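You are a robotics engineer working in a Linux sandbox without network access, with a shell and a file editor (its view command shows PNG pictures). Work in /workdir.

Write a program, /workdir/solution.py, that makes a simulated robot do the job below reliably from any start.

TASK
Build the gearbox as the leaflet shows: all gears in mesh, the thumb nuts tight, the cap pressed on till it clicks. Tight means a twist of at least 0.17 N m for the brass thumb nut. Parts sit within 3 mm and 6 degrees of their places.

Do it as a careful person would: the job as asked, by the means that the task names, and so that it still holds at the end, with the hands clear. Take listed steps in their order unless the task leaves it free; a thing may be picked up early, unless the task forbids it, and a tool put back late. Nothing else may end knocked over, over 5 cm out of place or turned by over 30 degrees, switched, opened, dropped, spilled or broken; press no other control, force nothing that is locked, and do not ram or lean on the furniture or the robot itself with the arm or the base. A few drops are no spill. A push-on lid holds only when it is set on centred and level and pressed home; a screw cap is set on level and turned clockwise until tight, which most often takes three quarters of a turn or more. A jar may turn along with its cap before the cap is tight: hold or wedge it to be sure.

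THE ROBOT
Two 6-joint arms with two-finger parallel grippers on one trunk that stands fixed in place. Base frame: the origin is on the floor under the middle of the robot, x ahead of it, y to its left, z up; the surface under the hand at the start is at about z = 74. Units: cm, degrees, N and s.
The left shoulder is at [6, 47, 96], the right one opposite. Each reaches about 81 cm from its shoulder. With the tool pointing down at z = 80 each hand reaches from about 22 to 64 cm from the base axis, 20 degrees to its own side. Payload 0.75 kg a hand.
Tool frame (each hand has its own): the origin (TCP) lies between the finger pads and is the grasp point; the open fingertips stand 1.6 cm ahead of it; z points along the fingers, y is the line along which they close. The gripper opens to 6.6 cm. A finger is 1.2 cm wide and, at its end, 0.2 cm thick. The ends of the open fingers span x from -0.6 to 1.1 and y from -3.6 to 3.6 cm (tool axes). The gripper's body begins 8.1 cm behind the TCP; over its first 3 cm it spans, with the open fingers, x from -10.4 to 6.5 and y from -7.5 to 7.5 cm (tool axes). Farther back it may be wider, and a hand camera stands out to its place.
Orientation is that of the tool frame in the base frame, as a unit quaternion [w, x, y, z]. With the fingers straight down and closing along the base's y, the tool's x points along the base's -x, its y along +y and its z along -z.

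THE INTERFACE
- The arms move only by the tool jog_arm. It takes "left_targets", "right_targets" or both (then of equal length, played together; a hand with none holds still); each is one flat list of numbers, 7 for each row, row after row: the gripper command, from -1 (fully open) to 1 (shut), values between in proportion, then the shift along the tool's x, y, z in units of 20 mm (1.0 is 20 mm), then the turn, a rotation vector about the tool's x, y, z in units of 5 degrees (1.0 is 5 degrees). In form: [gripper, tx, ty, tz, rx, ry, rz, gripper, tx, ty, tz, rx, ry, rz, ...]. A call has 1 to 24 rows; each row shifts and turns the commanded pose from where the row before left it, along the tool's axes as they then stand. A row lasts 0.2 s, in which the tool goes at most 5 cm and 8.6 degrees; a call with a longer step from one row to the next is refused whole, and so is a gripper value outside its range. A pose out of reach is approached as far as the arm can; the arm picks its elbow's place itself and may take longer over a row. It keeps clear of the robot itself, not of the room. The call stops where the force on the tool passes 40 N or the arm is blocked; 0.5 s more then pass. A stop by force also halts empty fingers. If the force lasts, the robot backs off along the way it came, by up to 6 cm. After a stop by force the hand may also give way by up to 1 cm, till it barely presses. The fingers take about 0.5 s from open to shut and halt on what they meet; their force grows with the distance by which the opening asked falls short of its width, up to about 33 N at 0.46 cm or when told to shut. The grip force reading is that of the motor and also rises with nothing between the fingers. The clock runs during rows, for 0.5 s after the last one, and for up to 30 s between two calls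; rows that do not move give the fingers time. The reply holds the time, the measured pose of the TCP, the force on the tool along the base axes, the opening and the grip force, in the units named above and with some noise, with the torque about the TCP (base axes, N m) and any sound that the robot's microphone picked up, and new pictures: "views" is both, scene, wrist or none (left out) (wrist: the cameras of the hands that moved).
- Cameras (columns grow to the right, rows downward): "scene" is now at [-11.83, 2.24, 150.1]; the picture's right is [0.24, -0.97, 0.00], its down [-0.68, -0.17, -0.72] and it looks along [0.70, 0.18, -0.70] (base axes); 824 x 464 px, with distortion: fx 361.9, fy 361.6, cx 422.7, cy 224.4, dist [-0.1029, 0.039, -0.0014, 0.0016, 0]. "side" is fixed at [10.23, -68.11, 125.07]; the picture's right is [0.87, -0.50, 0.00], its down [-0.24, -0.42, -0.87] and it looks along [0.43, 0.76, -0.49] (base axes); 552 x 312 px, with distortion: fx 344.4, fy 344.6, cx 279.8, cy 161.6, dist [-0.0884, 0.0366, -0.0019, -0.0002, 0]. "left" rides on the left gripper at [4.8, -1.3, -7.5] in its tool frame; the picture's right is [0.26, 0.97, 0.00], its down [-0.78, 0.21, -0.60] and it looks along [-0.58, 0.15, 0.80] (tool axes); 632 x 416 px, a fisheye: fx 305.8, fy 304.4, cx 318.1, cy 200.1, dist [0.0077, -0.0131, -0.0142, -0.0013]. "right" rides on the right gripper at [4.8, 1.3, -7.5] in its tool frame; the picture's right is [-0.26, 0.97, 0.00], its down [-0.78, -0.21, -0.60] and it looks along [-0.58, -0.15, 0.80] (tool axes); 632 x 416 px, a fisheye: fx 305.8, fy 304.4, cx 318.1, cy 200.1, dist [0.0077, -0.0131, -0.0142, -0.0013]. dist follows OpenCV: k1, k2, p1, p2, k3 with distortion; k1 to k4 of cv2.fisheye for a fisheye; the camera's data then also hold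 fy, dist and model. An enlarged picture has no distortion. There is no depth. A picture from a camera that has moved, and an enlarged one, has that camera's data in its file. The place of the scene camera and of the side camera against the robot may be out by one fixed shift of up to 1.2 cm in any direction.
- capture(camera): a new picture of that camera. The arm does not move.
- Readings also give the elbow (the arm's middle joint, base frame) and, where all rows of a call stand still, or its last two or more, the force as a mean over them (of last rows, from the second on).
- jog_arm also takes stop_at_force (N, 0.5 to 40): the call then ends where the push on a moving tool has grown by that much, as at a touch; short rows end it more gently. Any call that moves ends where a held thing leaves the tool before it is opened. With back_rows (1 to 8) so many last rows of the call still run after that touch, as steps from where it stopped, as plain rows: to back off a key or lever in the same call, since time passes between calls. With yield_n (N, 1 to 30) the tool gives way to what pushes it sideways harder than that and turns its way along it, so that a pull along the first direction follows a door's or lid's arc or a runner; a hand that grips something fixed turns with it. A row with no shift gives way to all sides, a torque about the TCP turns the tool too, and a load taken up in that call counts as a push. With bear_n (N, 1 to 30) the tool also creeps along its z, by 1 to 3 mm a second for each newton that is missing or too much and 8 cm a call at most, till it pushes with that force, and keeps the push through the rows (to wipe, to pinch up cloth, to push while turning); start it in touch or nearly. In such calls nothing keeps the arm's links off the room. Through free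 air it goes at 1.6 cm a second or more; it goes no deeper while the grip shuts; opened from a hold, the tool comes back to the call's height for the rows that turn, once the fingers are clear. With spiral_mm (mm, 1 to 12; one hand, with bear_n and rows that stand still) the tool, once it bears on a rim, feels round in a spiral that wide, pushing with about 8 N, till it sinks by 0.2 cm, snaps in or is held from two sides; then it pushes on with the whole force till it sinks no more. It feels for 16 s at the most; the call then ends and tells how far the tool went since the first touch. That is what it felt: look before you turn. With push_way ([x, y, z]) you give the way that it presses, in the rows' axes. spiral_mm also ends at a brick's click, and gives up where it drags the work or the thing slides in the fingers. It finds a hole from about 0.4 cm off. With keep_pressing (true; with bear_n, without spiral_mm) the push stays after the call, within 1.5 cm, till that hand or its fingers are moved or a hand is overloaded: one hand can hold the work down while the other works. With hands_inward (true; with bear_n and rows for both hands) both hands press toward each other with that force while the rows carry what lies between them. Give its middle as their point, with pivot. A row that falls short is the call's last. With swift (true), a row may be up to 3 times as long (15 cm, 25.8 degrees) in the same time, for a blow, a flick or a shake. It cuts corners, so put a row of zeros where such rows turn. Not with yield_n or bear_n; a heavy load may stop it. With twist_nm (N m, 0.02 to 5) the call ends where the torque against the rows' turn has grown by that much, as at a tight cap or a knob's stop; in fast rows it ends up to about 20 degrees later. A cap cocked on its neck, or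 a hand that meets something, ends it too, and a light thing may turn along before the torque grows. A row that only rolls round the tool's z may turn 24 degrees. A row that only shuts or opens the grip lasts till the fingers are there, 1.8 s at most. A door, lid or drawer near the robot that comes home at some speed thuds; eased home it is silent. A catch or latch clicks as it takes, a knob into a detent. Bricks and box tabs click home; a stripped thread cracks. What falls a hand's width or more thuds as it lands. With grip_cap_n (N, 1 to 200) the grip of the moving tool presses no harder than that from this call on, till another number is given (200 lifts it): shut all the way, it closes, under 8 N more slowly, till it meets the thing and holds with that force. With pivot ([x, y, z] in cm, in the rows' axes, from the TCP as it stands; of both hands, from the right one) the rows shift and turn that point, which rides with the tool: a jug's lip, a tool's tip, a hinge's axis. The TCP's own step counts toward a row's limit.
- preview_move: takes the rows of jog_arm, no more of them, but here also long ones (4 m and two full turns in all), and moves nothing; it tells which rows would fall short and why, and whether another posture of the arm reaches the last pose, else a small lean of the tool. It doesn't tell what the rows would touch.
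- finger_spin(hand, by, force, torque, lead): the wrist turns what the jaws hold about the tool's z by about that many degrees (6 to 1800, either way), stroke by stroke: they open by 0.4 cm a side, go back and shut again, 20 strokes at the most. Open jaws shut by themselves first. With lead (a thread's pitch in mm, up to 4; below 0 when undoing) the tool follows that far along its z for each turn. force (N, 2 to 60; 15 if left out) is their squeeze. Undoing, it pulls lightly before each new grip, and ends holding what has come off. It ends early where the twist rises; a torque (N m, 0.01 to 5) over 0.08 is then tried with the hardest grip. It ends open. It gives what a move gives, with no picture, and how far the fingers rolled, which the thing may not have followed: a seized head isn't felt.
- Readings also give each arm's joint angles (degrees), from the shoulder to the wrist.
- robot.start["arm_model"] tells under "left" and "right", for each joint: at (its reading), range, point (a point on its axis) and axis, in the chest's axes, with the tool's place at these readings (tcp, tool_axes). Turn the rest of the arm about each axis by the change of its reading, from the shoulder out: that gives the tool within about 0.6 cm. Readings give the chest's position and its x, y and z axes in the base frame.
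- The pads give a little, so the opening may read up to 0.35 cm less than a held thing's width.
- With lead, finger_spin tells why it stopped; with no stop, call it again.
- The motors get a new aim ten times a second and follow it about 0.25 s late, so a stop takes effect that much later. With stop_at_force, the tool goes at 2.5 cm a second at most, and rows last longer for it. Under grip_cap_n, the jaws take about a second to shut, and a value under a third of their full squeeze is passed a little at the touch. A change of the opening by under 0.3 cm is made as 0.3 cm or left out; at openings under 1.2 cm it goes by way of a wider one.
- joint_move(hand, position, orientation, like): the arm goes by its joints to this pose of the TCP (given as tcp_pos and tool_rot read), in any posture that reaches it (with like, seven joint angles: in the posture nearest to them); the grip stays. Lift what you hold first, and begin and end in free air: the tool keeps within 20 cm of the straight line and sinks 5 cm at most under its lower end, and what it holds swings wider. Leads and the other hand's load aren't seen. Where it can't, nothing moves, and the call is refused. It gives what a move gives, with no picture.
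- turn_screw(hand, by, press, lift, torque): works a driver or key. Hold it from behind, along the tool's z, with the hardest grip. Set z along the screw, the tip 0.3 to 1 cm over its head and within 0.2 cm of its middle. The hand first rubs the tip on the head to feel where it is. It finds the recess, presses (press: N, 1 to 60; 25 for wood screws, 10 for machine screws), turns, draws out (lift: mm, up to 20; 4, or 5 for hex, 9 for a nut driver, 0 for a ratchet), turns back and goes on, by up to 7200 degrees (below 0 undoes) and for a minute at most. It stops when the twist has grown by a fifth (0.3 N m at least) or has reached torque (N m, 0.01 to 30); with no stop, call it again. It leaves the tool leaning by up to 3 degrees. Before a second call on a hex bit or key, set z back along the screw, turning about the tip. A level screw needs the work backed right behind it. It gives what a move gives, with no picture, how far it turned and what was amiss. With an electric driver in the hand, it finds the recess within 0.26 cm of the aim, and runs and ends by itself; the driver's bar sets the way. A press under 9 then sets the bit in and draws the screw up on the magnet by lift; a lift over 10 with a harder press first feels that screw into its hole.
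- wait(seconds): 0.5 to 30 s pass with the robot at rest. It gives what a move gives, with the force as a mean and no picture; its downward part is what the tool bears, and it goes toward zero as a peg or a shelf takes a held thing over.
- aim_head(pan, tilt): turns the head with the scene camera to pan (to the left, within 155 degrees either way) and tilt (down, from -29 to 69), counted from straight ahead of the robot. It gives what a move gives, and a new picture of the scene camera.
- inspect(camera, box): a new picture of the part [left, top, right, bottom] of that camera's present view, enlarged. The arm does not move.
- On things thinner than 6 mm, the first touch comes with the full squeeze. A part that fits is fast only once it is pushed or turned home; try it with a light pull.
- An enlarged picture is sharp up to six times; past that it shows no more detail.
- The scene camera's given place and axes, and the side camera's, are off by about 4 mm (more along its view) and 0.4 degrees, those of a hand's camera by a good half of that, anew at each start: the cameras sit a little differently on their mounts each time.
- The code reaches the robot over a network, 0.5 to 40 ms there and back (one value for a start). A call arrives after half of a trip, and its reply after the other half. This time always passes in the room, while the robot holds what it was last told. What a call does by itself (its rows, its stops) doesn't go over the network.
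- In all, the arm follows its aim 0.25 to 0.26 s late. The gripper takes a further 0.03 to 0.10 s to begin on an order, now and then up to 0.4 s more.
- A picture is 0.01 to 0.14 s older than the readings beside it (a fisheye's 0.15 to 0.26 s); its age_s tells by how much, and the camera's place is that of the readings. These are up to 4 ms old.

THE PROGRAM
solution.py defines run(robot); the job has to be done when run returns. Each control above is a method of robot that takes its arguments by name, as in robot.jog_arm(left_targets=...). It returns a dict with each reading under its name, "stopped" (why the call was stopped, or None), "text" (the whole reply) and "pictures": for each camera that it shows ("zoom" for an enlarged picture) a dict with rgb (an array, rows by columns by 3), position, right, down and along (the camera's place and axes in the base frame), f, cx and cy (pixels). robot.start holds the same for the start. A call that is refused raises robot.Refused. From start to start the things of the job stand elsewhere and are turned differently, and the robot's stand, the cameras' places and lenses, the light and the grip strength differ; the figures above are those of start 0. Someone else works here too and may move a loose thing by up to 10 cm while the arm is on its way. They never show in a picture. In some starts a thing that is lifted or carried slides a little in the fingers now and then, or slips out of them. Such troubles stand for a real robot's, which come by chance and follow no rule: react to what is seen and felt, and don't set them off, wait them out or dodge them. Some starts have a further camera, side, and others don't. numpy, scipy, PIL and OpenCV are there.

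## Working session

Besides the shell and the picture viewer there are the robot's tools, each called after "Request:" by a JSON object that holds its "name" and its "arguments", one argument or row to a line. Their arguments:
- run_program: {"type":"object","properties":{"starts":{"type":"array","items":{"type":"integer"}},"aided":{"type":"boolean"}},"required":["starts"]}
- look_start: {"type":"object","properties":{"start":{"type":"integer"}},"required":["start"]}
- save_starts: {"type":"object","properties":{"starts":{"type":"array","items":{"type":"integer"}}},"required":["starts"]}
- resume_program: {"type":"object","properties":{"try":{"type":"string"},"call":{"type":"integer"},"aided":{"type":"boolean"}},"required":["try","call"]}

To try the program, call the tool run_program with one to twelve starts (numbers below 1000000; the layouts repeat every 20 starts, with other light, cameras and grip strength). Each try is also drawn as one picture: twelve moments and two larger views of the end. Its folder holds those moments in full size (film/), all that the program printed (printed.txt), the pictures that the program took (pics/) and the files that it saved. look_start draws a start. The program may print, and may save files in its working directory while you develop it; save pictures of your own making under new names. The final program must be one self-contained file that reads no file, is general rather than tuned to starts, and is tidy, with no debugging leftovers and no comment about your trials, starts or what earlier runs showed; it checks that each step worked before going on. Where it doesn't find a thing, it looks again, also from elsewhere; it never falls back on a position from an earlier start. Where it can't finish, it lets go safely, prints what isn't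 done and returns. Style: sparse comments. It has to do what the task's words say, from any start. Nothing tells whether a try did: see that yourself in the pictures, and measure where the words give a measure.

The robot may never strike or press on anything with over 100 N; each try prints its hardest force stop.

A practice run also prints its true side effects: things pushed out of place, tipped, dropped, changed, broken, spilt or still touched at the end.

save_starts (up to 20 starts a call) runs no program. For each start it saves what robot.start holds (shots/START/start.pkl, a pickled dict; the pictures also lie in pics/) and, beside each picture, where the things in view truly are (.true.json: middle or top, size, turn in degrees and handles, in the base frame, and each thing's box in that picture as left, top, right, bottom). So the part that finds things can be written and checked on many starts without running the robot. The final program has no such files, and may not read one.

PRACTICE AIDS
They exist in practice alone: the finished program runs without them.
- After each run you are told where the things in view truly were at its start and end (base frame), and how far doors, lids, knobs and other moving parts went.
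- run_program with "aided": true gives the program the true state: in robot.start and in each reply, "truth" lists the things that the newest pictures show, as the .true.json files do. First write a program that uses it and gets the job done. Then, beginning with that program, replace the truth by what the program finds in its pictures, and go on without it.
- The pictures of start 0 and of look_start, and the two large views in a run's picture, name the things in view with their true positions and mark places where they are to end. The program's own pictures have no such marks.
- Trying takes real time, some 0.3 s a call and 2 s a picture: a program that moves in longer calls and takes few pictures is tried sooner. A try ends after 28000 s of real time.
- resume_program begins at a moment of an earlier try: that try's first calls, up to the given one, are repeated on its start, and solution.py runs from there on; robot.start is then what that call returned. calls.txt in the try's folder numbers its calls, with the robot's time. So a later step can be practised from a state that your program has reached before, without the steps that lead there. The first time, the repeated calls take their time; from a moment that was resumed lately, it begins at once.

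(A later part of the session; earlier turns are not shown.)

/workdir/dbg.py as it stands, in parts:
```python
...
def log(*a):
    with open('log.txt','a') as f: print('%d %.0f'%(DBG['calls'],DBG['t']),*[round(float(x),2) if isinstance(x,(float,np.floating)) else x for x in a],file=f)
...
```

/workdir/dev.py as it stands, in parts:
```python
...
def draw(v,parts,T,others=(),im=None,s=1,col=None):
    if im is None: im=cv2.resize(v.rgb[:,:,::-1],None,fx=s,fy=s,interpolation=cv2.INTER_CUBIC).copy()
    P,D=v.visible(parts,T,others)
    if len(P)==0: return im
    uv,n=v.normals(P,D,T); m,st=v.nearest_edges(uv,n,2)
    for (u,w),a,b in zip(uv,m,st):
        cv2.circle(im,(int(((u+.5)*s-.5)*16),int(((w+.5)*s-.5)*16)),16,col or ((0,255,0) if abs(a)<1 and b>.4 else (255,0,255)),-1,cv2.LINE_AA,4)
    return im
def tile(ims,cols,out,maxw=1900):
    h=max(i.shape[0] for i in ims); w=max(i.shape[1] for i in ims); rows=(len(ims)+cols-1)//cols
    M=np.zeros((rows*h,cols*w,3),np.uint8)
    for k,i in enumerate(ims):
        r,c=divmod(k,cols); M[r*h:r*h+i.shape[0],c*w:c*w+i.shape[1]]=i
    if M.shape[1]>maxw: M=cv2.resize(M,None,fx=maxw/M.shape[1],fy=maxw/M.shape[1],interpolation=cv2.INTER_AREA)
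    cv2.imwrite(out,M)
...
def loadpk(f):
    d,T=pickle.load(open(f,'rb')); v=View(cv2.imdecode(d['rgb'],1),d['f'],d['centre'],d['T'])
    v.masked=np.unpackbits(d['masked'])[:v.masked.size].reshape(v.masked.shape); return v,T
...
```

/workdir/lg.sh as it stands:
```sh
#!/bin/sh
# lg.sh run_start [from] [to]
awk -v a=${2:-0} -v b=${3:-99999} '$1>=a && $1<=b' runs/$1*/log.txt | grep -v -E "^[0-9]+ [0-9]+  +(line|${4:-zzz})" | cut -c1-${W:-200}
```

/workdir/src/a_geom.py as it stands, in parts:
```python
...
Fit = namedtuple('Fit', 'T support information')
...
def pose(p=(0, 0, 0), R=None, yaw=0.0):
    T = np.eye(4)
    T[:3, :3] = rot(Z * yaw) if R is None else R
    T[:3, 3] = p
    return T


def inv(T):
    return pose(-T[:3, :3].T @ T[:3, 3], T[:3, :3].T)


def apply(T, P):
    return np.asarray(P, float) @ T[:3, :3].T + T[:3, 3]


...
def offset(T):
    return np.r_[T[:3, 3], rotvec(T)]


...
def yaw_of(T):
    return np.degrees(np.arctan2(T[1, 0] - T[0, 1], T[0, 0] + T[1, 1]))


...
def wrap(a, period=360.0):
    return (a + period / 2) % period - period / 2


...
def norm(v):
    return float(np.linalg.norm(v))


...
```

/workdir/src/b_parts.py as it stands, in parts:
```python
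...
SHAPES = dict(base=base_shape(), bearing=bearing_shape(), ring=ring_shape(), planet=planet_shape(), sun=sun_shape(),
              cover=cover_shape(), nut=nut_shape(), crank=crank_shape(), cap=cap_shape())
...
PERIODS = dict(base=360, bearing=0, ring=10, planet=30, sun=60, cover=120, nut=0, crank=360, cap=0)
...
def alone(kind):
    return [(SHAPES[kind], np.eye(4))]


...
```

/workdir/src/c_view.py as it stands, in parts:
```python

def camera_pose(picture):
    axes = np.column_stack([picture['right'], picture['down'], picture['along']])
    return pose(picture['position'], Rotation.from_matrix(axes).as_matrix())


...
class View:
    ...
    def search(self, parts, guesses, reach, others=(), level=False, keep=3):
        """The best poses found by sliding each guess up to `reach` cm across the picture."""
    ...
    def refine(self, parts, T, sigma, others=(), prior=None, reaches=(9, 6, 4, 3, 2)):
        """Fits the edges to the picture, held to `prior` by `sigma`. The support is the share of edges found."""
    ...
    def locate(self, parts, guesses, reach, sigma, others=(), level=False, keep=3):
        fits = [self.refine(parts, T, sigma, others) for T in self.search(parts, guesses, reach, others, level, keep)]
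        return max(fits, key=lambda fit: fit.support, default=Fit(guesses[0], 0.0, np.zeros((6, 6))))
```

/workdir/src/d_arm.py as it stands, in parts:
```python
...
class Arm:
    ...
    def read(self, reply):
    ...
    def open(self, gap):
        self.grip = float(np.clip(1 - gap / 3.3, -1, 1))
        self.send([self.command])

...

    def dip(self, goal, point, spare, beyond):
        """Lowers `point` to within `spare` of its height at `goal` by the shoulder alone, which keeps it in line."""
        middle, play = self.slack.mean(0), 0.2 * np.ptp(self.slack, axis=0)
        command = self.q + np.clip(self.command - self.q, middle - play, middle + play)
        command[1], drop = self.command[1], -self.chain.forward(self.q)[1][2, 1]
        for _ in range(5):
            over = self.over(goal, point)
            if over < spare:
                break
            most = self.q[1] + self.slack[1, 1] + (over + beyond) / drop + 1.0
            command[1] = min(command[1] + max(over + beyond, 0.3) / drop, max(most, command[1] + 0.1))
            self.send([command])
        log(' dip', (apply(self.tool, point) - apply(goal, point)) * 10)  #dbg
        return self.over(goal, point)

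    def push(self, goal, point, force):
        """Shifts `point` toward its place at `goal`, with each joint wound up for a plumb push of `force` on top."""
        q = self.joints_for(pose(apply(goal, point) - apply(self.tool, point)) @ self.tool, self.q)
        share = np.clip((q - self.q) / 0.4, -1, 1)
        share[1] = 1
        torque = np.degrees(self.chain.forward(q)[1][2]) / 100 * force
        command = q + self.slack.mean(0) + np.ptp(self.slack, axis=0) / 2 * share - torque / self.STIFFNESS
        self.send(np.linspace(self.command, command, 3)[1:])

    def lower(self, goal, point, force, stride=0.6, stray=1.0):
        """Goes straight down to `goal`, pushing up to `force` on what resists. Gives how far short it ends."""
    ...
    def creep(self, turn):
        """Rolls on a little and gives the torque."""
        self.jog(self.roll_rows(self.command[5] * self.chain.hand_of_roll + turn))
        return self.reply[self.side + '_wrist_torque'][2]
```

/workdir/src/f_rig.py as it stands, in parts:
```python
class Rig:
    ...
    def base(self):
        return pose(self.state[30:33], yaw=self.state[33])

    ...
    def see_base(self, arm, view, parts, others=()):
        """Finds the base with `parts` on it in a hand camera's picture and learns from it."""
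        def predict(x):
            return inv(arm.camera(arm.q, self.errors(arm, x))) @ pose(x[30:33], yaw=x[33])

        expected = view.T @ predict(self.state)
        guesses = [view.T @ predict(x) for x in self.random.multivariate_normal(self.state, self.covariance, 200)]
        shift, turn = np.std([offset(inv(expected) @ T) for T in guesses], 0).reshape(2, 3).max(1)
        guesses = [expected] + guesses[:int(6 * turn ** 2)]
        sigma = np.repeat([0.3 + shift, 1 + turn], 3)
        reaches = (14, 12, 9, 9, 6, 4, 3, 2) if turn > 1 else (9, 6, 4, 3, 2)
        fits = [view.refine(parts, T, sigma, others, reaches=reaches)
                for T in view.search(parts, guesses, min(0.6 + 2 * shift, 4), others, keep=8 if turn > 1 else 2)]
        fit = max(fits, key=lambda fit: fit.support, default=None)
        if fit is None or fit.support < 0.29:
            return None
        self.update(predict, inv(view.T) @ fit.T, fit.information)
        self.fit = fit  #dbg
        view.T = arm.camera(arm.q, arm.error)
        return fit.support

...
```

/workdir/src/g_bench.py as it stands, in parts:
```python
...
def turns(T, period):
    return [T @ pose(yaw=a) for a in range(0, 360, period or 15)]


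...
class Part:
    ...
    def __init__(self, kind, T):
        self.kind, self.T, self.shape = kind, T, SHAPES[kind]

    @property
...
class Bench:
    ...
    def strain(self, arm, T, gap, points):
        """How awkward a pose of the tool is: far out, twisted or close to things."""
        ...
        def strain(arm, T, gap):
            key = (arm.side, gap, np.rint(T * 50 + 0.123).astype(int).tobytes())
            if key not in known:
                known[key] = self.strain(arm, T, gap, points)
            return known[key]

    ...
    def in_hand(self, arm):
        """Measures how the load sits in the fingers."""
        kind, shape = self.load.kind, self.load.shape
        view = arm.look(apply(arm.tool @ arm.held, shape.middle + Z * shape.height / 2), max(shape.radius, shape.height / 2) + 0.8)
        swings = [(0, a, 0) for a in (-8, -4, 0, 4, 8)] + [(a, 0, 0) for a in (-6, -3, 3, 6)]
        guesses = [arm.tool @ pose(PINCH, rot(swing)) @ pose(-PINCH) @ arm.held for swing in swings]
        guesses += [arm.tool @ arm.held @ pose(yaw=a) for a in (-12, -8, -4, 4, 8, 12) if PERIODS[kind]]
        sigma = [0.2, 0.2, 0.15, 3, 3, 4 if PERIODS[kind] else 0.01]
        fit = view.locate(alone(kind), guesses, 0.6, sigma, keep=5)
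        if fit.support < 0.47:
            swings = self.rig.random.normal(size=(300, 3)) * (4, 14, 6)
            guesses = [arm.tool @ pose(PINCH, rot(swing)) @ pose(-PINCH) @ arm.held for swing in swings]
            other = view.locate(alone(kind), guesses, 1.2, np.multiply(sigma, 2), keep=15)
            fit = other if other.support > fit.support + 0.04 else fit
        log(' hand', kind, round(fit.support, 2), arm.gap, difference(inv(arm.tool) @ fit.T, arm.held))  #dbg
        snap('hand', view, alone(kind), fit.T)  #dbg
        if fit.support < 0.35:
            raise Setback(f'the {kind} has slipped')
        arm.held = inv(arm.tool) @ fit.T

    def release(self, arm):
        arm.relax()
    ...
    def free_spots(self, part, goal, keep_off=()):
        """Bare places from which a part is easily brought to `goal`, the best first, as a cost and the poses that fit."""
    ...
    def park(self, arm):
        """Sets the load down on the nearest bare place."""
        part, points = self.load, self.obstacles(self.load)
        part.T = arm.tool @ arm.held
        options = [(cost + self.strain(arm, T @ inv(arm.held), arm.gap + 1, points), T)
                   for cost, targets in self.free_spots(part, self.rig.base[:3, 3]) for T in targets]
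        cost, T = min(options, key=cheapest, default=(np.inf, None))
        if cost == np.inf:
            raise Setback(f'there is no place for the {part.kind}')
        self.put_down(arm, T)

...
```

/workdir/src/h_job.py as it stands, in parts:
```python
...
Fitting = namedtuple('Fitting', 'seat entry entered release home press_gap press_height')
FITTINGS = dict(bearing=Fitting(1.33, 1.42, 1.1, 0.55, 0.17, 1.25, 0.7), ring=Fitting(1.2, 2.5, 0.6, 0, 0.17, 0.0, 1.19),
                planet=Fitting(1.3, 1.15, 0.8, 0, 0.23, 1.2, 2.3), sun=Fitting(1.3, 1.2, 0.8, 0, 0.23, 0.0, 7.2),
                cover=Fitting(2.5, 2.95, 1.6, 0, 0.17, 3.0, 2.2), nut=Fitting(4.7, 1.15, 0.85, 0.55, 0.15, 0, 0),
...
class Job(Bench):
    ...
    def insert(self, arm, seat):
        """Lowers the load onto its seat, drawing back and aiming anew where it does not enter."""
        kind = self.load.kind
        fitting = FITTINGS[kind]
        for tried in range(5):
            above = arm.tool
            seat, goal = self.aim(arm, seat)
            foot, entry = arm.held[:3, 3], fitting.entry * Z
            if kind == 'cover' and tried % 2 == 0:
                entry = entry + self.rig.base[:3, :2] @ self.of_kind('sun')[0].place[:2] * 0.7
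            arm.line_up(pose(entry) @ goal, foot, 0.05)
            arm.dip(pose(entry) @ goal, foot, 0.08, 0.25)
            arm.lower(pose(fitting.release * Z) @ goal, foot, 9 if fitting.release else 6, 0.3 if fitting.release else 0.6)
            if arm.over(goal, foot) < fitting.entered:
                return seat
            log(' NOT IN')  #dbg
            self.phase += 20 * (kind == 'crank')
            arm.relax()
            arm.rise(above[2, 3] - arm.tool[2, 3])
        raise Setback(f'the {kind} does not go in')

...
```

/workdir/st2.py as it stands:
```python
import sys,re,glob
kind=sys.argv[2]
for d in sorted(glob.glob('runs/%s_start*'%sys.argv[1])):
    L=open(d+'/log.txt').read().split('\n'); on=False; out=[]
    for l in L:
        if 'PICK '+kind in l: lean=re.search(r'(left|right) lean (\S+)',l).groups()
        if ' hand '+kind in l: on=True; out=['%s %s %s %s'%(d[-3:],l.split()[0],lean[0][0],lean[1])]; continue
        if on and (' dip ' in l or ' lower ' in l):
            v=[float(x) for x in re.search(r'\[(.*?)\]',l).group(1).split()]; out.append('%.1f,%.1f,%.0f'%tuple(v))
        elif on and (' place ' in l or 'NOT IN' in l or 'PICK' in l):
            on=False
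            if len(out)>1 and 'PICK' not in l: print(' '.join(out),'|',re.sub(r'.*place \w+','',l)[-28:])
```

```bash
cd /workdir && cat > st3.py <<'EOF'
import sys,re,glob,numpy as np
for d in sorted(glob.glob('runs/%s_start*'%sys.argv[1])):
    L=[l for l in open(d+'/log.txt') if '  END ' in l]; out=[]
    for l in L:
        m=re.match(r'(\d+) (\d+) +END (.*?) \[(.*?)\] (\S+) tilt (\S+) \[(.*?)\]',l)
        n=m.group(3); c=eval(m.group(4)); ft=eval(m.group(7))
        k={'gearbox base':'B','skate bearing':'b','ring gear':'R','planet gear':'p','sun gear':'S','three-armed cover':'C','hand crank':'K','brass thumb nut':'n','shaft cap':'cap'}.get(n)
        if k: out.append('%s %.1f/%s'%(k,c[2],m.group(6)))
    print(d[-3:],m.group(1) if L else '',m.group(2) if L else '',' '.join(sorted(out)))
EOF
python st3.py 039; ls runs/039_start127; tail -30 runs/039_start127/printed.txt | cut -c1-200; ./lg.sh 039_start128 940 1012 "travel|lower" | grep -v TRUE | cut -c1-220
```

```text
127 1020 1320 B 76.9/0 C 77.6/0 K 82.4/0 R 75.8/0 S 78.9/1 b 75.7/0 b 75.7/0 b 75.7/1 b 75.7/1 cap 82.4/1 n 79.5/0 n 79.5/0 n 79.5/0 p 76.5/0 p 76.5/0 p 76.5/1
128 1314 1578 B 76.9/0 C 77.6/0 K 82.3/2 R 75.8/0 S 78.9/0 b 75.6/0 b 75.7/0 b 75.7/1 b 75.8/2 cap 82.4/0 n 79.5/0 n 79.5/0 n 79.5/0 p 76.5/0 p 76.5/1 p 76.5/2
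129 957 1239 B 76.9/0 C 77.6/0 K 82.3/4 R 75.8/0 S 78.9/2 b 75.6/0 b 75.6/0 b 75.7/0 b 75.7/0 cap 82.4/2 n 79.5/0 n 79.5/0 n 79.5/0 p 76.4/0 p 76.5/0 p 76.5/0
130 1083 1398 B 76.9/0 C 77.6/0 K 82.3/2 R 75.8/0 S 78.9/0 b 75.6/0 b 75.7/0 b 75.7/1 b 75.8/2 cap 82.4/0 n 79.5/0 n 79.5/0 n 79.5/0 p 76.5/0 p 76.5/1 p 76.6/2
131 1206 1480 B 76.9/0 C 77.6/0 K 82.3/2 R 75.8/0 S 78.9/1 b 75.6/1 b 75.7/0 b 75.7/2 b 75.7/2 cap 82.4/1 n 79.5/0 n 79.5/0 n 79.5/0 p 76.5/0 p 76.5/2 p 76.5/2
132 1147 1452 B 76.9/0 C 77.6/0 K 82.3/2 R 75.8/0 S 78.9/0 b 75.6/0 b 75.7/0 b 75.7/1 b 75.7/1 cap 82.4/0 n 79.5/0 n 79.5/0 n 79.5/0 p 76.5/0 p 76.5/1 p 76.5/1
133 740 791 B 76.9/0 C 75.1/0 K 75.7/0 R 75.8/0 S 77.6/0 b 75.7/1 b 75.7/2 b 75.7/3 b 75.7/8 cap 74.7/0 n 74.8/0 n 74.8/0 n 74.8/0 p 75.1/0 p 76.5/0 p 77.0/21
134 1336 1645 B 76.9/0 C 77.6/0 K 82.3/3 R 75.8/0 S 78.9/2 b 75.6/0 b 75.7/1 b 75.7/1 b 75.7/2 cap 82.4/2 n 79.5/0 n 79.5/0 n 79.5/0 p 76.4/0 p 76.5/1 p 76.5/2
135 338 412 B 76.9/0 C 75.1/0 K 75.7/0 R 74.6/0 S 77.6/0 b 75.5/0 b 75.5/0 b 75.5/0 b 76.3/59 cap 74.7/0 n 74.8/0 n 74.8/0 n 74.8/0 p 75.1/0 p 75.1/0 p 75.1/0
136 670 741 B 76.9/0 C 75.1/0 K 75.7/0 R 75.8/0 S 77.6/0 b 75.6/0 b 75.7/4 b 75.7/4 b 75.7/5 cap 74.7/0 n 74.8/0 n 74.8/0 n 74.8/0 p 75.1/0 p 75.1/0 p 77.0/22
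137 515 536 B 76.9/0 C 75.1/0 K 75.7/0 R 92.0/4 S 77.6/0 b 75.7/0 b 75.7/1 b 75.7/1 b 75.7/2 cap 74.7/0 n 74.8/0 n 74.8/0 n 74.8/0 p 75.1/0 p 75.1/0 p 75.1/0
138 626 695 B 76.9/0 C 75.1/0 K 75.7/0 R 75.8/0 S 77.6/0 b 75.7/0 b 75.7/2 b 75.7/4 b 75.8/4 cap 74.7/0 n 74.8/0 n 74.8/0 n 74.8/0 p 75.1/0 p 75.1/0 p 77.0/21
calls.txt
cp_0147_base.pkl
cp_0208_bearing.pkl
cp_0257_bearing.pkl
cp_0310_bearing.pkl
cp_0369_bearing.pkl
cp_0400_ring.pkl
cp_0425_planet.pkl
cp_0458_planet.pkl
cp_0490_planet.pkl
cp_0529_sun.pkl
cp_0563_cover.pkl
cp_0655_nut.pkl
cp_0796_nut.pkl
cp_0927_nut.pkl
cp_0967_crank.pkl
cp_1015_cap.pkl
film
film.png
log.txt
pics
printed.txt
s
solution.py
nut tightened to 0.22 N m
nut tightened to 0.22 N m
nut tightened to 0.26 N m
the gearbox is built
941 1048  stroke 1952.27 2.24 0.03 [35.39  2.64 81.35] [-3.8, -1.5, 9.9]
943 1052  stroke 1857.27 2.25 0.06 [35.47  2.67 81.42] [-3.0, -1.4, 8.8]
945 1055  stroke 1762.27 2.25 0.06 [35.39  2.63 81.4 ] [-3.1, -1.3, 9.1]
947 1059  stroke 1667.27 2.25 0.04 [35.39  2.63 81.43] [-1.9, 0.1, 9.4]
949 1063  stroke 1572.27 2.26 0.01 [35.39  2.64 81.45] [-1.6, -0.2, 9.2]
951 1067  stroke 1477.27 2.26 0.04 [35.41  2.63 81.43] [-2.0, -0.8, 9.8]
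953 1071  stroke 1382.27 2.27 0.06 [35.44  2.64 81.47] [-1.3, -0.4, 7.9]
955 1075  stroke 1287.27 2.26 0.03 [35.4   2.63 81.49] [-2.4, -0.7, 9.3]
957 1079  stroke 1192.27 2.25 0.06 [35.45  2.62 81.55] [-2.5, 0.1, 8.4]
959 1083  stroke 1097.27 2.25 0.07 [35.35  2.59 81.58] [-1.4, 0.4, 9.8]
962 1088  stroke 1002.27 2.25 0.06 [35.32  2.58 81.53] [-0.2, 1.1, 9.6]
965 1092  stroke 907.27 2.25 0.08 [35.32  2.57 81.46] [-2.3, 0.5, 9.1]
967 1097  stroke 812.27 2.27 0.0 [35.43  2.58 81.45] [-1.8, 0.4, 8.8]
969 1101  stroke 717.27 2.29 0.03 [35.38  2.56 81.45] [-0.7, -0.2, 8.6]
971 1106  stroke 622.27 2.3 0.04 [35.42  2.56 81.48] [-0.8, 0.2, 8.7]
973 1110  stroke 527.27 2.3 0.06 [35.38  2.56 81.5 ] [-1.5, -0.6, 9.6]
975 1114  stroke 432.27 2.3 0.07 [35.44  2.56 81.53] [-1.1, 1.0, 7.9]
977 1121  stroke 337.27 2.29 0.09 [35.36  2.52 81.43] [-0.3, 0.1, 8.6]
979 1127  stroke 242.27 2.25 0.05 [35.43  2.55 81.44] [-1.5, 1.4, 8.2]
981 1132   STOPPED jog_arm stopped in row 6 (left hand): the torque grew by the amount asked; the commanded pose is now the measured one
1001 1148  twist 0.04 [0.   0.16 0.11 0.03 0.09 0.07 0.14 0.16 0.27 0.23 0.23 0.18 0.16] 2.29 23.0 [35.41  2.54 81.48] [2.8, 4.5, 7.2]
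1009 1159  base 0.57 [ 0.29  0.02 -0.52]
1009 1159  measure nut 0.6 [-0.03 -0.01  0.17 -0.46 -0.85  0.  ]
1009 1159  place nut [-0.01 -4.23  4.87] 0.97
1009 1159 SETBACK the nut is not tight
```

```bash
cd /workdir && cat > st4.py <<'EOF'
import sys,re,glob,pickle,numpy as np
for d in sorted(glob.glob('runs/%s_start*'%sys.argv[1])):
    cp=glob.glob(d+'/cp_*ring.pkl')
    if not cp: continue
    st=pickle.load(open(cp[0],'rb'))['rig'][0]; b=st[30:32]; yaw=np.radians(st[33])
    L=open(d+'/log.txt').read().split('\n'); on=False; tries=[]
    for l in L:
        if 'PICK planet' in l: side=re.search(r'(left|right) lean (\S+)',l).groups()
        if ' hand planet' in l: on=True; out=[l.split()[0],side,l.split()[4]]; continue
        if on and 'measure ring' in l: out.append(re.search(r'\[(.*?)\]',l).group(1).split())
        if on and (' dip ' in l or ' lower ' in l): out.append(np.array([float(x) for x in re.search(r'\[(.*?)\]',l).group(1).split()]))
        elif on and 'NOT IN' in l: tries.append(out); on=False
        elif on and ' place planet' in l:
            tries.append(out); on=False
            p=np.array([float(x) for x in re.search(r'\[(.*?)\]',l).group(1).split()])[:2]; a=np.arctan2(p[1],p[0])+yaw; u=np.array([np.cos(a),np.sin(a)]); t=np.array([-u[1],u[0]])
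            sh=np.array([6,47 if side[0]=='left' else -47]); r=b+3.6*u-sh; r/=np.linalg.norm(r)
            for o in tries:
                print(d[-3:],o[0],o[1][0][0],o[1][1],'sup',o[2],'cos %.1f'%(r@u),' '.join('%.1f,%.1f,%.0f'%(v[:2]@u,v[:2]@t,v[2]) for v in o[4:7]),'| end %.0f'%o[-1][2])
            tries=[]
EOF
python st4.py 039;python st4.py 038; cat > st5.py <<'EOF'
import sys,re,glob,numpy as np,collections
S=collections.defaultdict(list)
for d in sorted(glob.glob('runs/%s_start*'%sys.argv[1])):
    cps=sorted(glob.glob(d+'/cp_*')); calls=[int(c.split('cp_')[1][:4]) for c in cps]
    for l in open(d+'/log.txt'):
        m=re.match(r'(\d+) \d+  base (\S+)',l)
        if m: S[sum(c<int(m.group(1)) for c in calls)].append(0 if m.group(2)=='None' else float(m.group(2)))
for k in sorted(S): print(k,len(S[k]),np.sort(S[k])[:5],np.median(S[k]))
EOF
python st5.py 039
```

```text
127 410 l 7.0 sup 0.57 cos -1.0 0.5,0.2,-1 -0.8,-0.0,6 -1.6,-0.1,2 | end 1
127 440 l 14.0 sup 0.55 cos 0.4 -0.1,-1.0,-1 0.3,0.1,4 0.3,0.9,1 | end 1
127 469 r 7.0 sup 0.6 cos 0.5 1.1,0.1,-1 1.4,1.3,10 0.6,0.9,8 | end -0
128 566 l 0.0 sup 0.55 cos -1.0 0.4,0.5,-2 0.3,0.5,3 -0.4,0.0,2 | end 2
128 619 l 14.0 sup 0.5 cos 0.3 -0.0,-0.5,-1 -0.1,-0.6,4 0.4,-0.0,1 | end 1
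128 650 l 14.0 sup 0.51 cos 0.7 0.1,-0.2,-1 -0.1,-0.1,5 -0.0,-0.1,2 | end 1
129 390 r 0.0 sup 0.52 cos -1.0 1.5,-0.1,-1 -1.2,0.6,6 -1.1,0.9,5 | end 0
129 425 l 7.0 sup 0.55 cos -1.0 0.3,-1.1,-2 -0.2,0.3,4 -0.3,0.1,0 | end 0
129 458 l 20.0 sup 0.52 cos 0.5 -0.5,0.1,-1 -0.4,-0.1,4 0.1,-0.7,0 | end 0
130 453 r 0.0 sup 0.55 cos -1.0 1.0,-0.6,-2 -0.3,-0.4,3 -1.6,0.0,1 | end 1
130 486 l 0.0 sup 0.66 cos -1.0 0.0,-0.2,-1 -0.3,-0.0,5 -0.4,0.1,1 | end 1
130 519 l 7.0 sup 0.58 cos 0.5 -0.1,0.3,-1 -0.1,0.5,3 0.3,-0.7,2 | end 1
131 527 l 0.0 sup 0.55 cos -1.0 0.6,-0.3,-0 -1.2,-1.4,9 0.4,-0.9,5 | end 0
131 563 l 14.0 sup 0.57 cos 0.4 0.3,-1.0,-1 -0.1,-0.5,4 0.3,0.2,-0 | end -0
131 594 l 14.0 sup 0.56 cos 0.7 0.3,-0.3,-0 2.1,-2.1,11 2.1,-2.2,10 | end 10
131 619 l 14.0 sup 0.55 cos 0.7 -0.0,0.1,-0 0.3,-0.2,7 0.6,-0.1,3 | end 0
132 464 l 14.0 sup 0.56 cos 0.2 -0.4,-0.3,-2 -0.4,-0.3,2 -0.3,0.2,-0 | end -0
132 499 l 7.0 sup 0.62 cos -0.9 1.2,0.7,-3 0.1,0.1,3 -0.7,-0.5,3 | end 1
132 533 r 7.0 sup 0.61 cos 0.2 0.4,1.4,0 0.9,2.4,12 0.8,3.4,11 | end 11
132 549 r 7.0 sup 0.64 cos 0.2 -0.2,0.4,-1 0.5,0.2,5 0.9,1.4,1 | end 1
133 506 l 7.0 sup 0.56 cos -1.0 0.5,-0.9,-0 0.9,-0.3,4 -0.2,-0.2,2 | end 1
133 587 l 14.0 sup 0.55 cos 0.5 0.3,-0.3,-1 0.7,-0.8,10 0.7,-2.4,10 | end 7
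134 591 r 7.0 sup 0.64 cos -1.0 -2.0,0.2,1 -4.2,0.1,11 -4.9,-0.1,10 | end 10
134 608 r 7.0 sup 0.63 cos -1.0 0.3,0.2,0 -0.6,-0.1,11 -2.1,-0.1,11 | end 11
134 622 r 7.0 sup 0.63 cos -1.0 0.9,-0.9,-1 -0.2,-0.7,6 -1.1,-0.5,6 | end 6
134 657 l 7.0 sup 0.55 cos 0.5 0.1,-0.3,-1 0.6,-1.3,10 -0.0,-0.7,5 | end -0
134 688 l 0.0 sup 0.65 cos -1.0 -0.8,0.2,-0 -1.6,0.4,11 -1.9,0.3,10 | end 10
134 705 l 0.0 sup 0.65 cos -1.0 -0.0,0.0,-1 0.1,0.1,5 0.0,0.5,1 | end 1
136 500 r 7.0 sup 0.62 cos -1.0 0.1,-1.6,-1 -1.9,-1.8,10 -2.5,-1.6,9 | end 8
138 497 l 0.0 sup 0.52 cos -0.8 -0.5,-0.5,-2 -2.1,-1.8,9 -2.2,-2.0,7 | end 5
0 53 [0.32 0.34 0.35 0.35 0.36] 0.69
1 46 [0.35 0.37 0.66 0.67 0.68] 0.72
2 40 [0.58 0.61 0.61 0.61 0.61] 0.68
3 38 [0.53 0.55 0.55 0.58 0.58] 0.61
4 35 [0.53 0.55 0.56 0.6  0.6 ] 0.65
5 25 [0.51 0.51 0.52 0.52 0.53] 0.55
6 40 [0.47 0.51 0.52 0.52 0.52] 0.61
7 24 [0.5  0.51 0.51 0.52 0.53] 0.58
8 17 [0.46 0.46 0.47 0.48 0.51] 0.54
9 15 [0.48 0.49 0.52 0.53 0.54] 0.59
10 24 [0.45 0.51 0.52 0.53 0.53] 0.58
11 31 [0.47 0.47 0.48 0.49 0.51] 0.58
12 31 [0.46 0.47 0.47 0.48 0.49] 0.55
13 33 [0.44 0.46 0.46 0.46 0.47] 0.53
14 21 [0.49 0.52 0.52 0.52 0.52] 0.59
15 28 [0.48 0.5  0.51 0.51 0.51] 0.565
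```

```bash
cd /workdir && nproc; tail -3 mon.txt; python st2.py 039 sun; python st2.py 039 crank;  python st2.py 039 cover; python st2.py 039 cap; grep -h -E " base 0\.3|DRAG" runs/039_*/log.txt | cut -c1-100 | head -30
```

```text
2
04:02:56 382 0.00 1 1320 1578 1239 1398 1480 1452 791 1645 412 741 536 695
04:03:56 379 0.00 1 1320 1578 1239 1398 1480 1452 791 1645 412 741 536 695
04:04:56 374 0.00 1 1320 1578 1239 1398 1480 1452 791 1645 412 741 536 695
127 501 r 7.0 1.1,1.9,0 1.7,2.8,11 1.7,1.6,10 1.7,1.7,10 1.7,1.6,10 | 509 531  NOT IN
127 513 r 7.0 -0.4,-0.5,-2 -0.1,-0.1,3 0.3,0.1,1 |  [-0.01 -0.    1.4 ] 1.37
128 682 l 7.0 0.1,0.8,-4 -0.1,0.1,1 |  [ 0.01 -0.02  1.4 ] 0.52
129 487 l 14.0 -0.1,0.9,-4 -0.4,0.7,1 |  [ 0.01 -0.    1.37] 0.12
130 555 l 7.0 -0.4,1.0,-4 0.2,-0.0,2 0.4,-0.5,1 0.6,-0.7,1 |  [-0.01 -0.    1.45] 1.47
131 644 r 14.0 0.3,0.5,-2 0.9,1.0,6 0.8,1.1,1 |  [ 0.01 -0.01  1.38] 0.54
132 586 l 14.0 0.7,-0.5,-1 0.3,0.0,6 -0.1,0.0,0 |  [ 0.   -0.01  1.36] 0.38
134 733 l 0.0 -0.0,-0.1,-0 0.7,-0.9,7 0.4,-0.7,1 0.5,-0.8,1 |  [ 0.01 -0.01  1.46] 0.66
132 1081 l 14.0 -0.6,-0.6,-1 -0.0,-0.6,3 0.3,-0.8,0 |  [0.02 0.04 6.82] 4.68
127 545 r 0.0 -1.1,-0.0,-3 0.4,1.1,20 0.5,0.6,18 0.4,0.5,18 -0.6,-0.6,12 -0.7,-0.9,2 -0.1,-0.0,-0 |  [-0.04  0.02  2.55] 0.85
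128 713 r 25.0 0.3,-0.1,-1 0.9,1.0,21 2.3,2.6,19 2.4,2.7,19 2.5,2.8,19 2.3,3.0,18 | 728 748  NOT IN
128 732 r 25.0 -0.8,0.1,-0 0.7,0.8,29 1.4,1.7,28 0.6,1.3,28 | 740 759  NOT IN
128 744 r 25.0 -0.3,-0.7,-1 0.7,0.6,23 2.2,2.7,20 2.6,3.2,19 2.3,2.6,19 -1.9,-3.4,8 -2.0,-3.4,-0 |  [-0.04  0.02  2.51] 0.4
129 521 r 7.0 0.1,1.1,0 0.2,1.4,24 0.1,1.1,20 0.2,1.3,18 -0.4,0.8,15 -0.3,1.4,10 -0.4,1.3,4 -0.4,1.3,1 -0.3,1.5,1 -0.1,1.5,0 |  [-0.03  0.03  2.54] 0.71
130 583 r 7.0 -0.2,-0.6,-2 0.4,-1.2,20 0.4,0.4,14 -0.3,-0.6,7 -0.3,0.1,2 0.1,0.7,1 0.1,0.3,-0 |  [-0.03  0.02  2.54] 0.19
131 671 r 14.0 -0.4,0.3,-3 0.9,2.3,23 1.2,2.1,20 1.4,2.1,19 1.4,1.8,20 -0.3,-0.9,12 -0.1,-1.3,0 |  [-0.    0.03  2.56] 0.53
132 615 r 7.0 0.6,-0.9,1 1.6,-0.0,25 1.7,1.1,20 1.7,1.2,20 1.5,1.1,19 -1.3,-2.4,10 -1.2,-2.1,1 -0.9,-2.1,1 |  [-0.04 -0.01  2.5 ] 0.35
134 773 r 20.0 0.8,-0.6,-0 1.3,-0.1,23 2.4,0.9,20 2.7,1.5,20 2.9,1.8,20 2.8,1.9,20 | 789 809  NOT IN
134 793 r 20.0 -1.4,-1.9,-6 0.2,-0.2,18 0.5,0.9,13 0.3,0.7,7 0.5,0.9,2 0.8,1.1,1 0.9,1.6,1 |  [-0.05  0.04  2.48] 0.31
127 988 r 0.0 -0.0,-0.5,-1 0.0,-0.5,1 |  [-0.17  0.06  7.85] 1.71
128 1272 l 7.0 2.1,-1.2,0 4.0,-3.5,5 3.4,-2.9,5 3.5,-2.8,4 1.4,-0.7,-4 |  [-0.14 -0.16  7.83] 1.48
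129 926 l 14.0 -0.5,-0.1,-0 0.7,-1.5,2 0.4,-0.9,-1 |  [0.03 0.02 7.82] 0.33
130 1044 l 7.0 0.9,-0.2,-1 0.4,0.7,0 |  [-0.15  0.01  7.84] 0.72
131 1171 r 14.0 -0.6,-0.6,-3 -0.5,-0.4,-1 |  [0.05 0.05 7.8 ] 0.6
132 1116 l 14.0 -1.9,1.7,-5 |  [ 0.01 -0.03  7.81] 0.39
134 1298 r 14.0 0.6,-0.7,0 1.2,0.1,1 1.0,-0.1,-2 |  [-0.18 -0.03  7.92] 1.51
126 141 DRAG 0.78 right lean 7.0 width 1.29 [-15.71   8.03   0.  ]
146 157 DRAG 2.8 right lean 35.0 width 1.29 [-18.41   5.01   0.  ]
160 180  base 0.35 [ 0.2  -0.49  1.71]
160 180 DRAG 1.13 left lean 20.0 width 1.29 [-11.28   3.3    0.  ]
164 193  base 0.36 [-0.03 -0.12 -0.02]
180 208  base 0.32 [-1.19 -0.48 -4.66]
180 208 DRAG 0.37 left lean 7.0 width 1.29 [-5.36 -1.09  0.  ]
183 214  base 0.34 [-0.02 -0.03  0.67]
208 236 DRAG 0.61 right lean 14.0 width 1.29 [ 0.41 -1.64  0.  ]
80 90 DRAG 0.84 left lean 14.0 width 1.29 [-8.9  -6.36  0.  ]
151 176 DRAG 1.11 left lean 20.0 width 1.29 [-18.58  -2.86   0.  ]
170 204 DRAG 0.5 left lean 14.0 width 1.29 [-11.31  -0.91   0.  ]
149 168 DRAG 2.29 right lean 30.0 width 1.29 [-17.14   0.45   0.  ]
164 192 DRAG 0.93 left lean 20.0 width 1.29 [-10.06  -1.04   0.  ]
180 218 DRAG 0.65 right lean 7.0 width 1.29 [-2.72  1.09  0.  ]
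131 142 DRAG 0.98 right lean 20.0 width 1.29 [-18.14   5.43   0.  ]
152 170 DRAG 0.45 right lean 7.0 width 1.29 [-11.06   2.98   0.  ]
133 144 DRAG 0.96 left lean 20.0 width 1.29 [-13.59  -7.16   0.  ]
153 170 DRAG 0.71 left lean 14.0 width 1.29 [-7.19 -3.53  0.  ]
141 161 DRAG 0.92 left lean 20.0 width 1.29 [-14.68   1.45   0.  ]
161 189 DRAG 0.69 left lean 14.0 width 1.29 [-8.67  2.17  0.  ]
181 211 DRAG 0.97 left lean 14.0 width 1.29 [ 0.06 -1.01  0.  ]
177 195 DRAG 0.91 right lean 14.0 width 1.29 [-18.34   6.82   0.  ]
194 222  base 0.35 [  0.47  -0.74 -10.8 ]
207 237  base 0.35 [-0.04 -0.01 -1.62]
227 254  base 0.37 [ 0.04  0.02 -0.48]
130 141 DRAG 1.32 left lean 25.0 width 1.29 [-12.58  -0.91   0.  ]
147 165 DRAG 0.62 right lean 20.0 width 1.29 [-5.59  0.09  0.  ]
131 155 DRAG 0.76 right lean 7.0 width 1.29 [-13.24   7.02   0.  ]
146 180 DRAG 0.36 right lean 0.0 width 1.29 [-1.96  0.29  0.  ]
```

```bash
cd /workdir && python - <<'EOF'
import re
def sub(f,a,b):
    s=open(f).read(); assert s.count(a)==1,(f,a,s.count(a)); open(f,'w').write(s.replace(a,b))
sub('src/f_rig.py',"""        fit = max(fits, key=lambda fit: fit.support, default=None)
        if fit is None or fit.support < 0.29:
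            return None
""","""        fit = best_of(fits)
        if 0.15 < fit.support < 0.47:
            turned = [fit.T @ pose(yaw=a) for a in range(-30, 31, 3)]
            other = best_of(view.refine(parts, T, sigma, others, reaches=reaches) for T in turned)
            fit = other if other.support > fit.support + 0.06 else fit
        if fit.support < 0.33:
            return None
""")
sub('src/c_view.py',"""        fits = [self.refine(parts, T, sigma, others) for T in self.search(parts, guesses, reach, others, level, keep)]
        return max(fits, key=lambda fit: fit.support, default=Fit(guesses[0], 0.0, np.zeros((6, 6))))
""","""        return best_of(self.refine(parts, T, sigma, others) for T in self.search(parts, guesses, reach, others, level, keep))
""")
sub('src/c_view.py',"""def camera_pose(picture):""","""def best_of(fits):
    return max(fits, key=lambda fit: fit.support, default=Fit(np.eye(4), 0.0, np.zeros((6, 6))))


def camera_pose(picture):""")
EOF
cat > t24.py <<'EOF'
exec(open('dev.py').read())
ims=[]
for f in ['039_start135/s/0194','039_start135/s/0207','039_start128/s/0160','039_start128/s/0164','039_start128/s/0180','039_start128/s/0183','039_start129/s/0160','039_start129/s/0164','039_start129/s/0180','039_start129/s/0183']:
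    if not os.path.exists('runs/'+f+'_base.pk'): continue
    v,T=loadpk('runs/'+f+'_base.pk'); t=time.time(); sigma=np.repeat([0.6,2.5],3)
    a=v.refine(alone('base'),T,sigma)
    fits=[v.refine(alone('base'),T@pose(yaw=k),sigma) for k in range(-30,31,3)]; b=best_of(fits)
    print(f,round(a.support,2),round(b.support,2),offset(inv(T)@b.T),round(time.time()-t,1),np.array([x.support for x in fits]))
    ims.append(draw(v,alone('base'),b.T))
tile(ims,3,'v/a.png')
EOF
python t24.py
```

```text
039_start135/s/0194 0.35 0.73 [ -0.01   0.     0.     0.06  -0.02 -10.37] 0.7 [0.34 0.32 0.33 0.34 0.33 0.38 0.73 0.72 0.37 0.38 0.35 0.34 0.33 0.32 0.31 0.29 0.31 0.3  0.28 0.29 0.31]
039_start135/s/0207 0.34 0.7 [ 0.   -0.   -0.   -0.03 -0.03 -8.77] 0.7 [0.33 0.34 0.35 0.37 0.39 0.38 0.41 0.7  0.4  0.36 0.34 0.33 0.31 0.32 0.3  0.31 0.31 0.31 0.31 0.32 0.33]
039_start128/s/0160 0.35 0.65 [  0.    -0.01   0.03   0.04  -0.1  -19.73] 0.6 [0.31 0.36 0.34 0.65 0.65 0.34 0.32 0.33 0.33 0.33 0.35 0.32 0.31 0.3  0.32 0.31 0.33 0.33 0.32 0.34 0.32]
039_start128/s/0164 0.36 0.69 [  0.     0.     0.02  -0.05  -0.04 -19.66] 0.7 [0.34 0.35 0.36 0.69 0.69 0.37 0.35 0.35 0.35 0.35 0.36 0.35 0.37 0.36 0.36 0.37 0.37 0.36 0.37 0.36 0.35]
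039_start128/s/0180 0.32 0.69 [  0.01   0.     0.    -0.07  -0.1  -19.27] 0.6 [0.34 0.34 0.36 0.69 0.69 0.34 0.32 0.31 0.31 0.32 0.32 0.31 0.32 0.32 0.32 0.34 0.34 0.34 0.35 0.36 0.35]
039_start128/s/0183 0.34 0.68 [  0.    -0.     0.04  -0.11  -0.13 -19.98] 0.7 [0.33 0.33 0.36 0.68 0.67 0.37 0.34 0.33 0.33 0.34 0.34 0.34 0.34 0.34 0.34 0.33 0.33 0.34 0.33 0.35 0.35]
```

```bash
cd /workdir && cat > ed.py <<'EOF'
def sub(f,a,b):
    f='/workdir/src/'+f if '/' not in f else f
    s=open(f).read(); assert s.count(a)==1,(f,a,s.count(a)); open(f,'w').write(s.replace(a,b))
EOF
python - <<'EOF'
from ed import sub
sub('f_rig.py',"0.15 < fit.support < 0.47","0.15 < fit.support < 0.5")
sub('f_rig.py',"other = best_of(view.refine(parts, T, sigma, others, reaches=reaches) for T in turned)","other = best_of(view.refine(parts, T, sigma, others) for T in turned)")
sub('g_bench.py',"""        arm.held = inv(arm.tool) @ fit.T

""","""        turn = yaw_of(inv(arm.tool @ arm.held) @ fit.T)
        arm.held = inv(arm.tool) @ fit.T @ pose(yaw=wrap(turn, PERIODS[kind] or 1) - turn)

""")
sub('g_bench.py',"""        part.T = arm.tool @ arm.held
        options = [(cost + self.strain(arm, T @ inv(arm.held), arm.gap + 1, points), T)
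                   for cost, targets in self.free_spots(part, self.rig.base[:3, 3]) for T in targets]
        cost, T = min(options, key=cheapest, default=(np.inf, None))
""","""        origin, part.T = pose(np.r_[part.origin[:2, 3], self.table], yaw=yaw_of(part.origin)), arm.tool @ arm.held
        spots = self.free_spots(part, self.rig.base[:3, 3]) + [(20 * (part.kind == 'bearing') + 2, turns(origin, 0))]
        cost, T = min([(cost + self.strain(arm, T @ inv(arm.held), arm.gap + 1, points), T)
                       for cost, targets in spots for T in targets], key=cheapest)
""")
sub('g_bench.py',"""        self.kind, self.T, self.shape = kind, T, SHAPES[kind]
""","""        self.kind, self.T, self.origin, self.shape = kind, T, T, SHAPES[kind]
""")
sub('d_arm.py',"""    def dip(self, goal, point, spare, beyond):""","""    def dip(self, goal, point, spare, beyond, tries=5):""")
sub('d_arm.py',"""        for _ in range(5):
            over = self.over(goal, point)""","""        for _ in range(tries):
            over = self.over(goal, point)""")
sub('d_arm.py',"""    def push(self, goal, point, force):""","""    def mesh(self, goal, point):
        \"\"\"Lowers a gear a little beyond `goal` and rolls it to and fro while its teeth rest on those of its mates.\"\"\"
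        self.dip(goal, point, -0.17, 0.3, 3)
        for turn in (4, -8, 12, -16, 8):
            if self.over(goal, point) < -0.17:
                break
            self.creep(turn)
            log('   jiggle', turn, (apply(self.tool, point) - apply(goal, point)) * 10)  #dbg

    def push(self, goal, point, force):""")
sub('h_job.py',"planet=Fitting(1.3, 1.15, 0.8, 0, 0.23, 1.2, 2.3), sun=Fitting(1.3, 1.2, 0.8, 0, 0.23, 0.0, 7.2),","planet=Fitting(1.3, 0.9, 0.45, 0, 0.23, 1.2, 2.3), sun=Fitting(1.3, 0.9, 0.45, 0, 0.23, 0.0, 7.2),")
sub('h_job.py',"""            arm.dip(pose(entry) @ goal, foot, 0.08, 0.25)
            arm.lower(pose(fitting.release * Z) @ goal, foot, 9 if fitting.release else 6, 0.3 if fitting.release else 0.6)
""","""            if kind in ('planet', 'sun'):
                arm.mesh(pose(entry) @ goal, foot)
            else:
                arm.dip(pose(entry) @ goal, foot, 0.08, 0.25)
            if kind == 'cover':
                arm.lower(pose(1.5 * Z) @ goal, foot, 6, 0.35, 0.4)
            if kind != 'cover' or arm.over(goal, foot) < 1.7:
                arm.lower(pose(fitting.release * Z) @ goal, foot, fitting.force, fitting.stride, fitting.stray)
""")
EOF
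grep -n "Fitting" src/h_job.py
```

```text
5:Fitting = namedtuple('Fitting', 'seat entry entered release home press_gap press_height')
6:FITTINGS = dict(bearing=Fitting(1.33, 1.42, 1.1, 0.55, 0.17, 1.25, 0.7), ring=Fitting(1.2, 2.5, 0.6, 0, 0.17, 0.0, 1.19),
7:                planet=Fitting(1.3, 0.9, 0.45, 0, 0.23, 1.2, 2.3), sun=Fitting(1.3, 0.9, 0.45, 0, 0.23, 0.0, 7.2),
8:                cover=Fitting(2.5, 2.95, 1.6, 0, 0.17, 3.0, 2.2), nut=Fitting(4.7, 1.15, 0.85, 0.55, 0.15, 0, 0),
9:                crank=Fitting(6.7, 1.05, 0.45, 0, 0.3, 1.8, 0.95), cap=Fitting(7.7, 0.8, 0.55, 0.3, 0.05, 0.7, 1.3))
```

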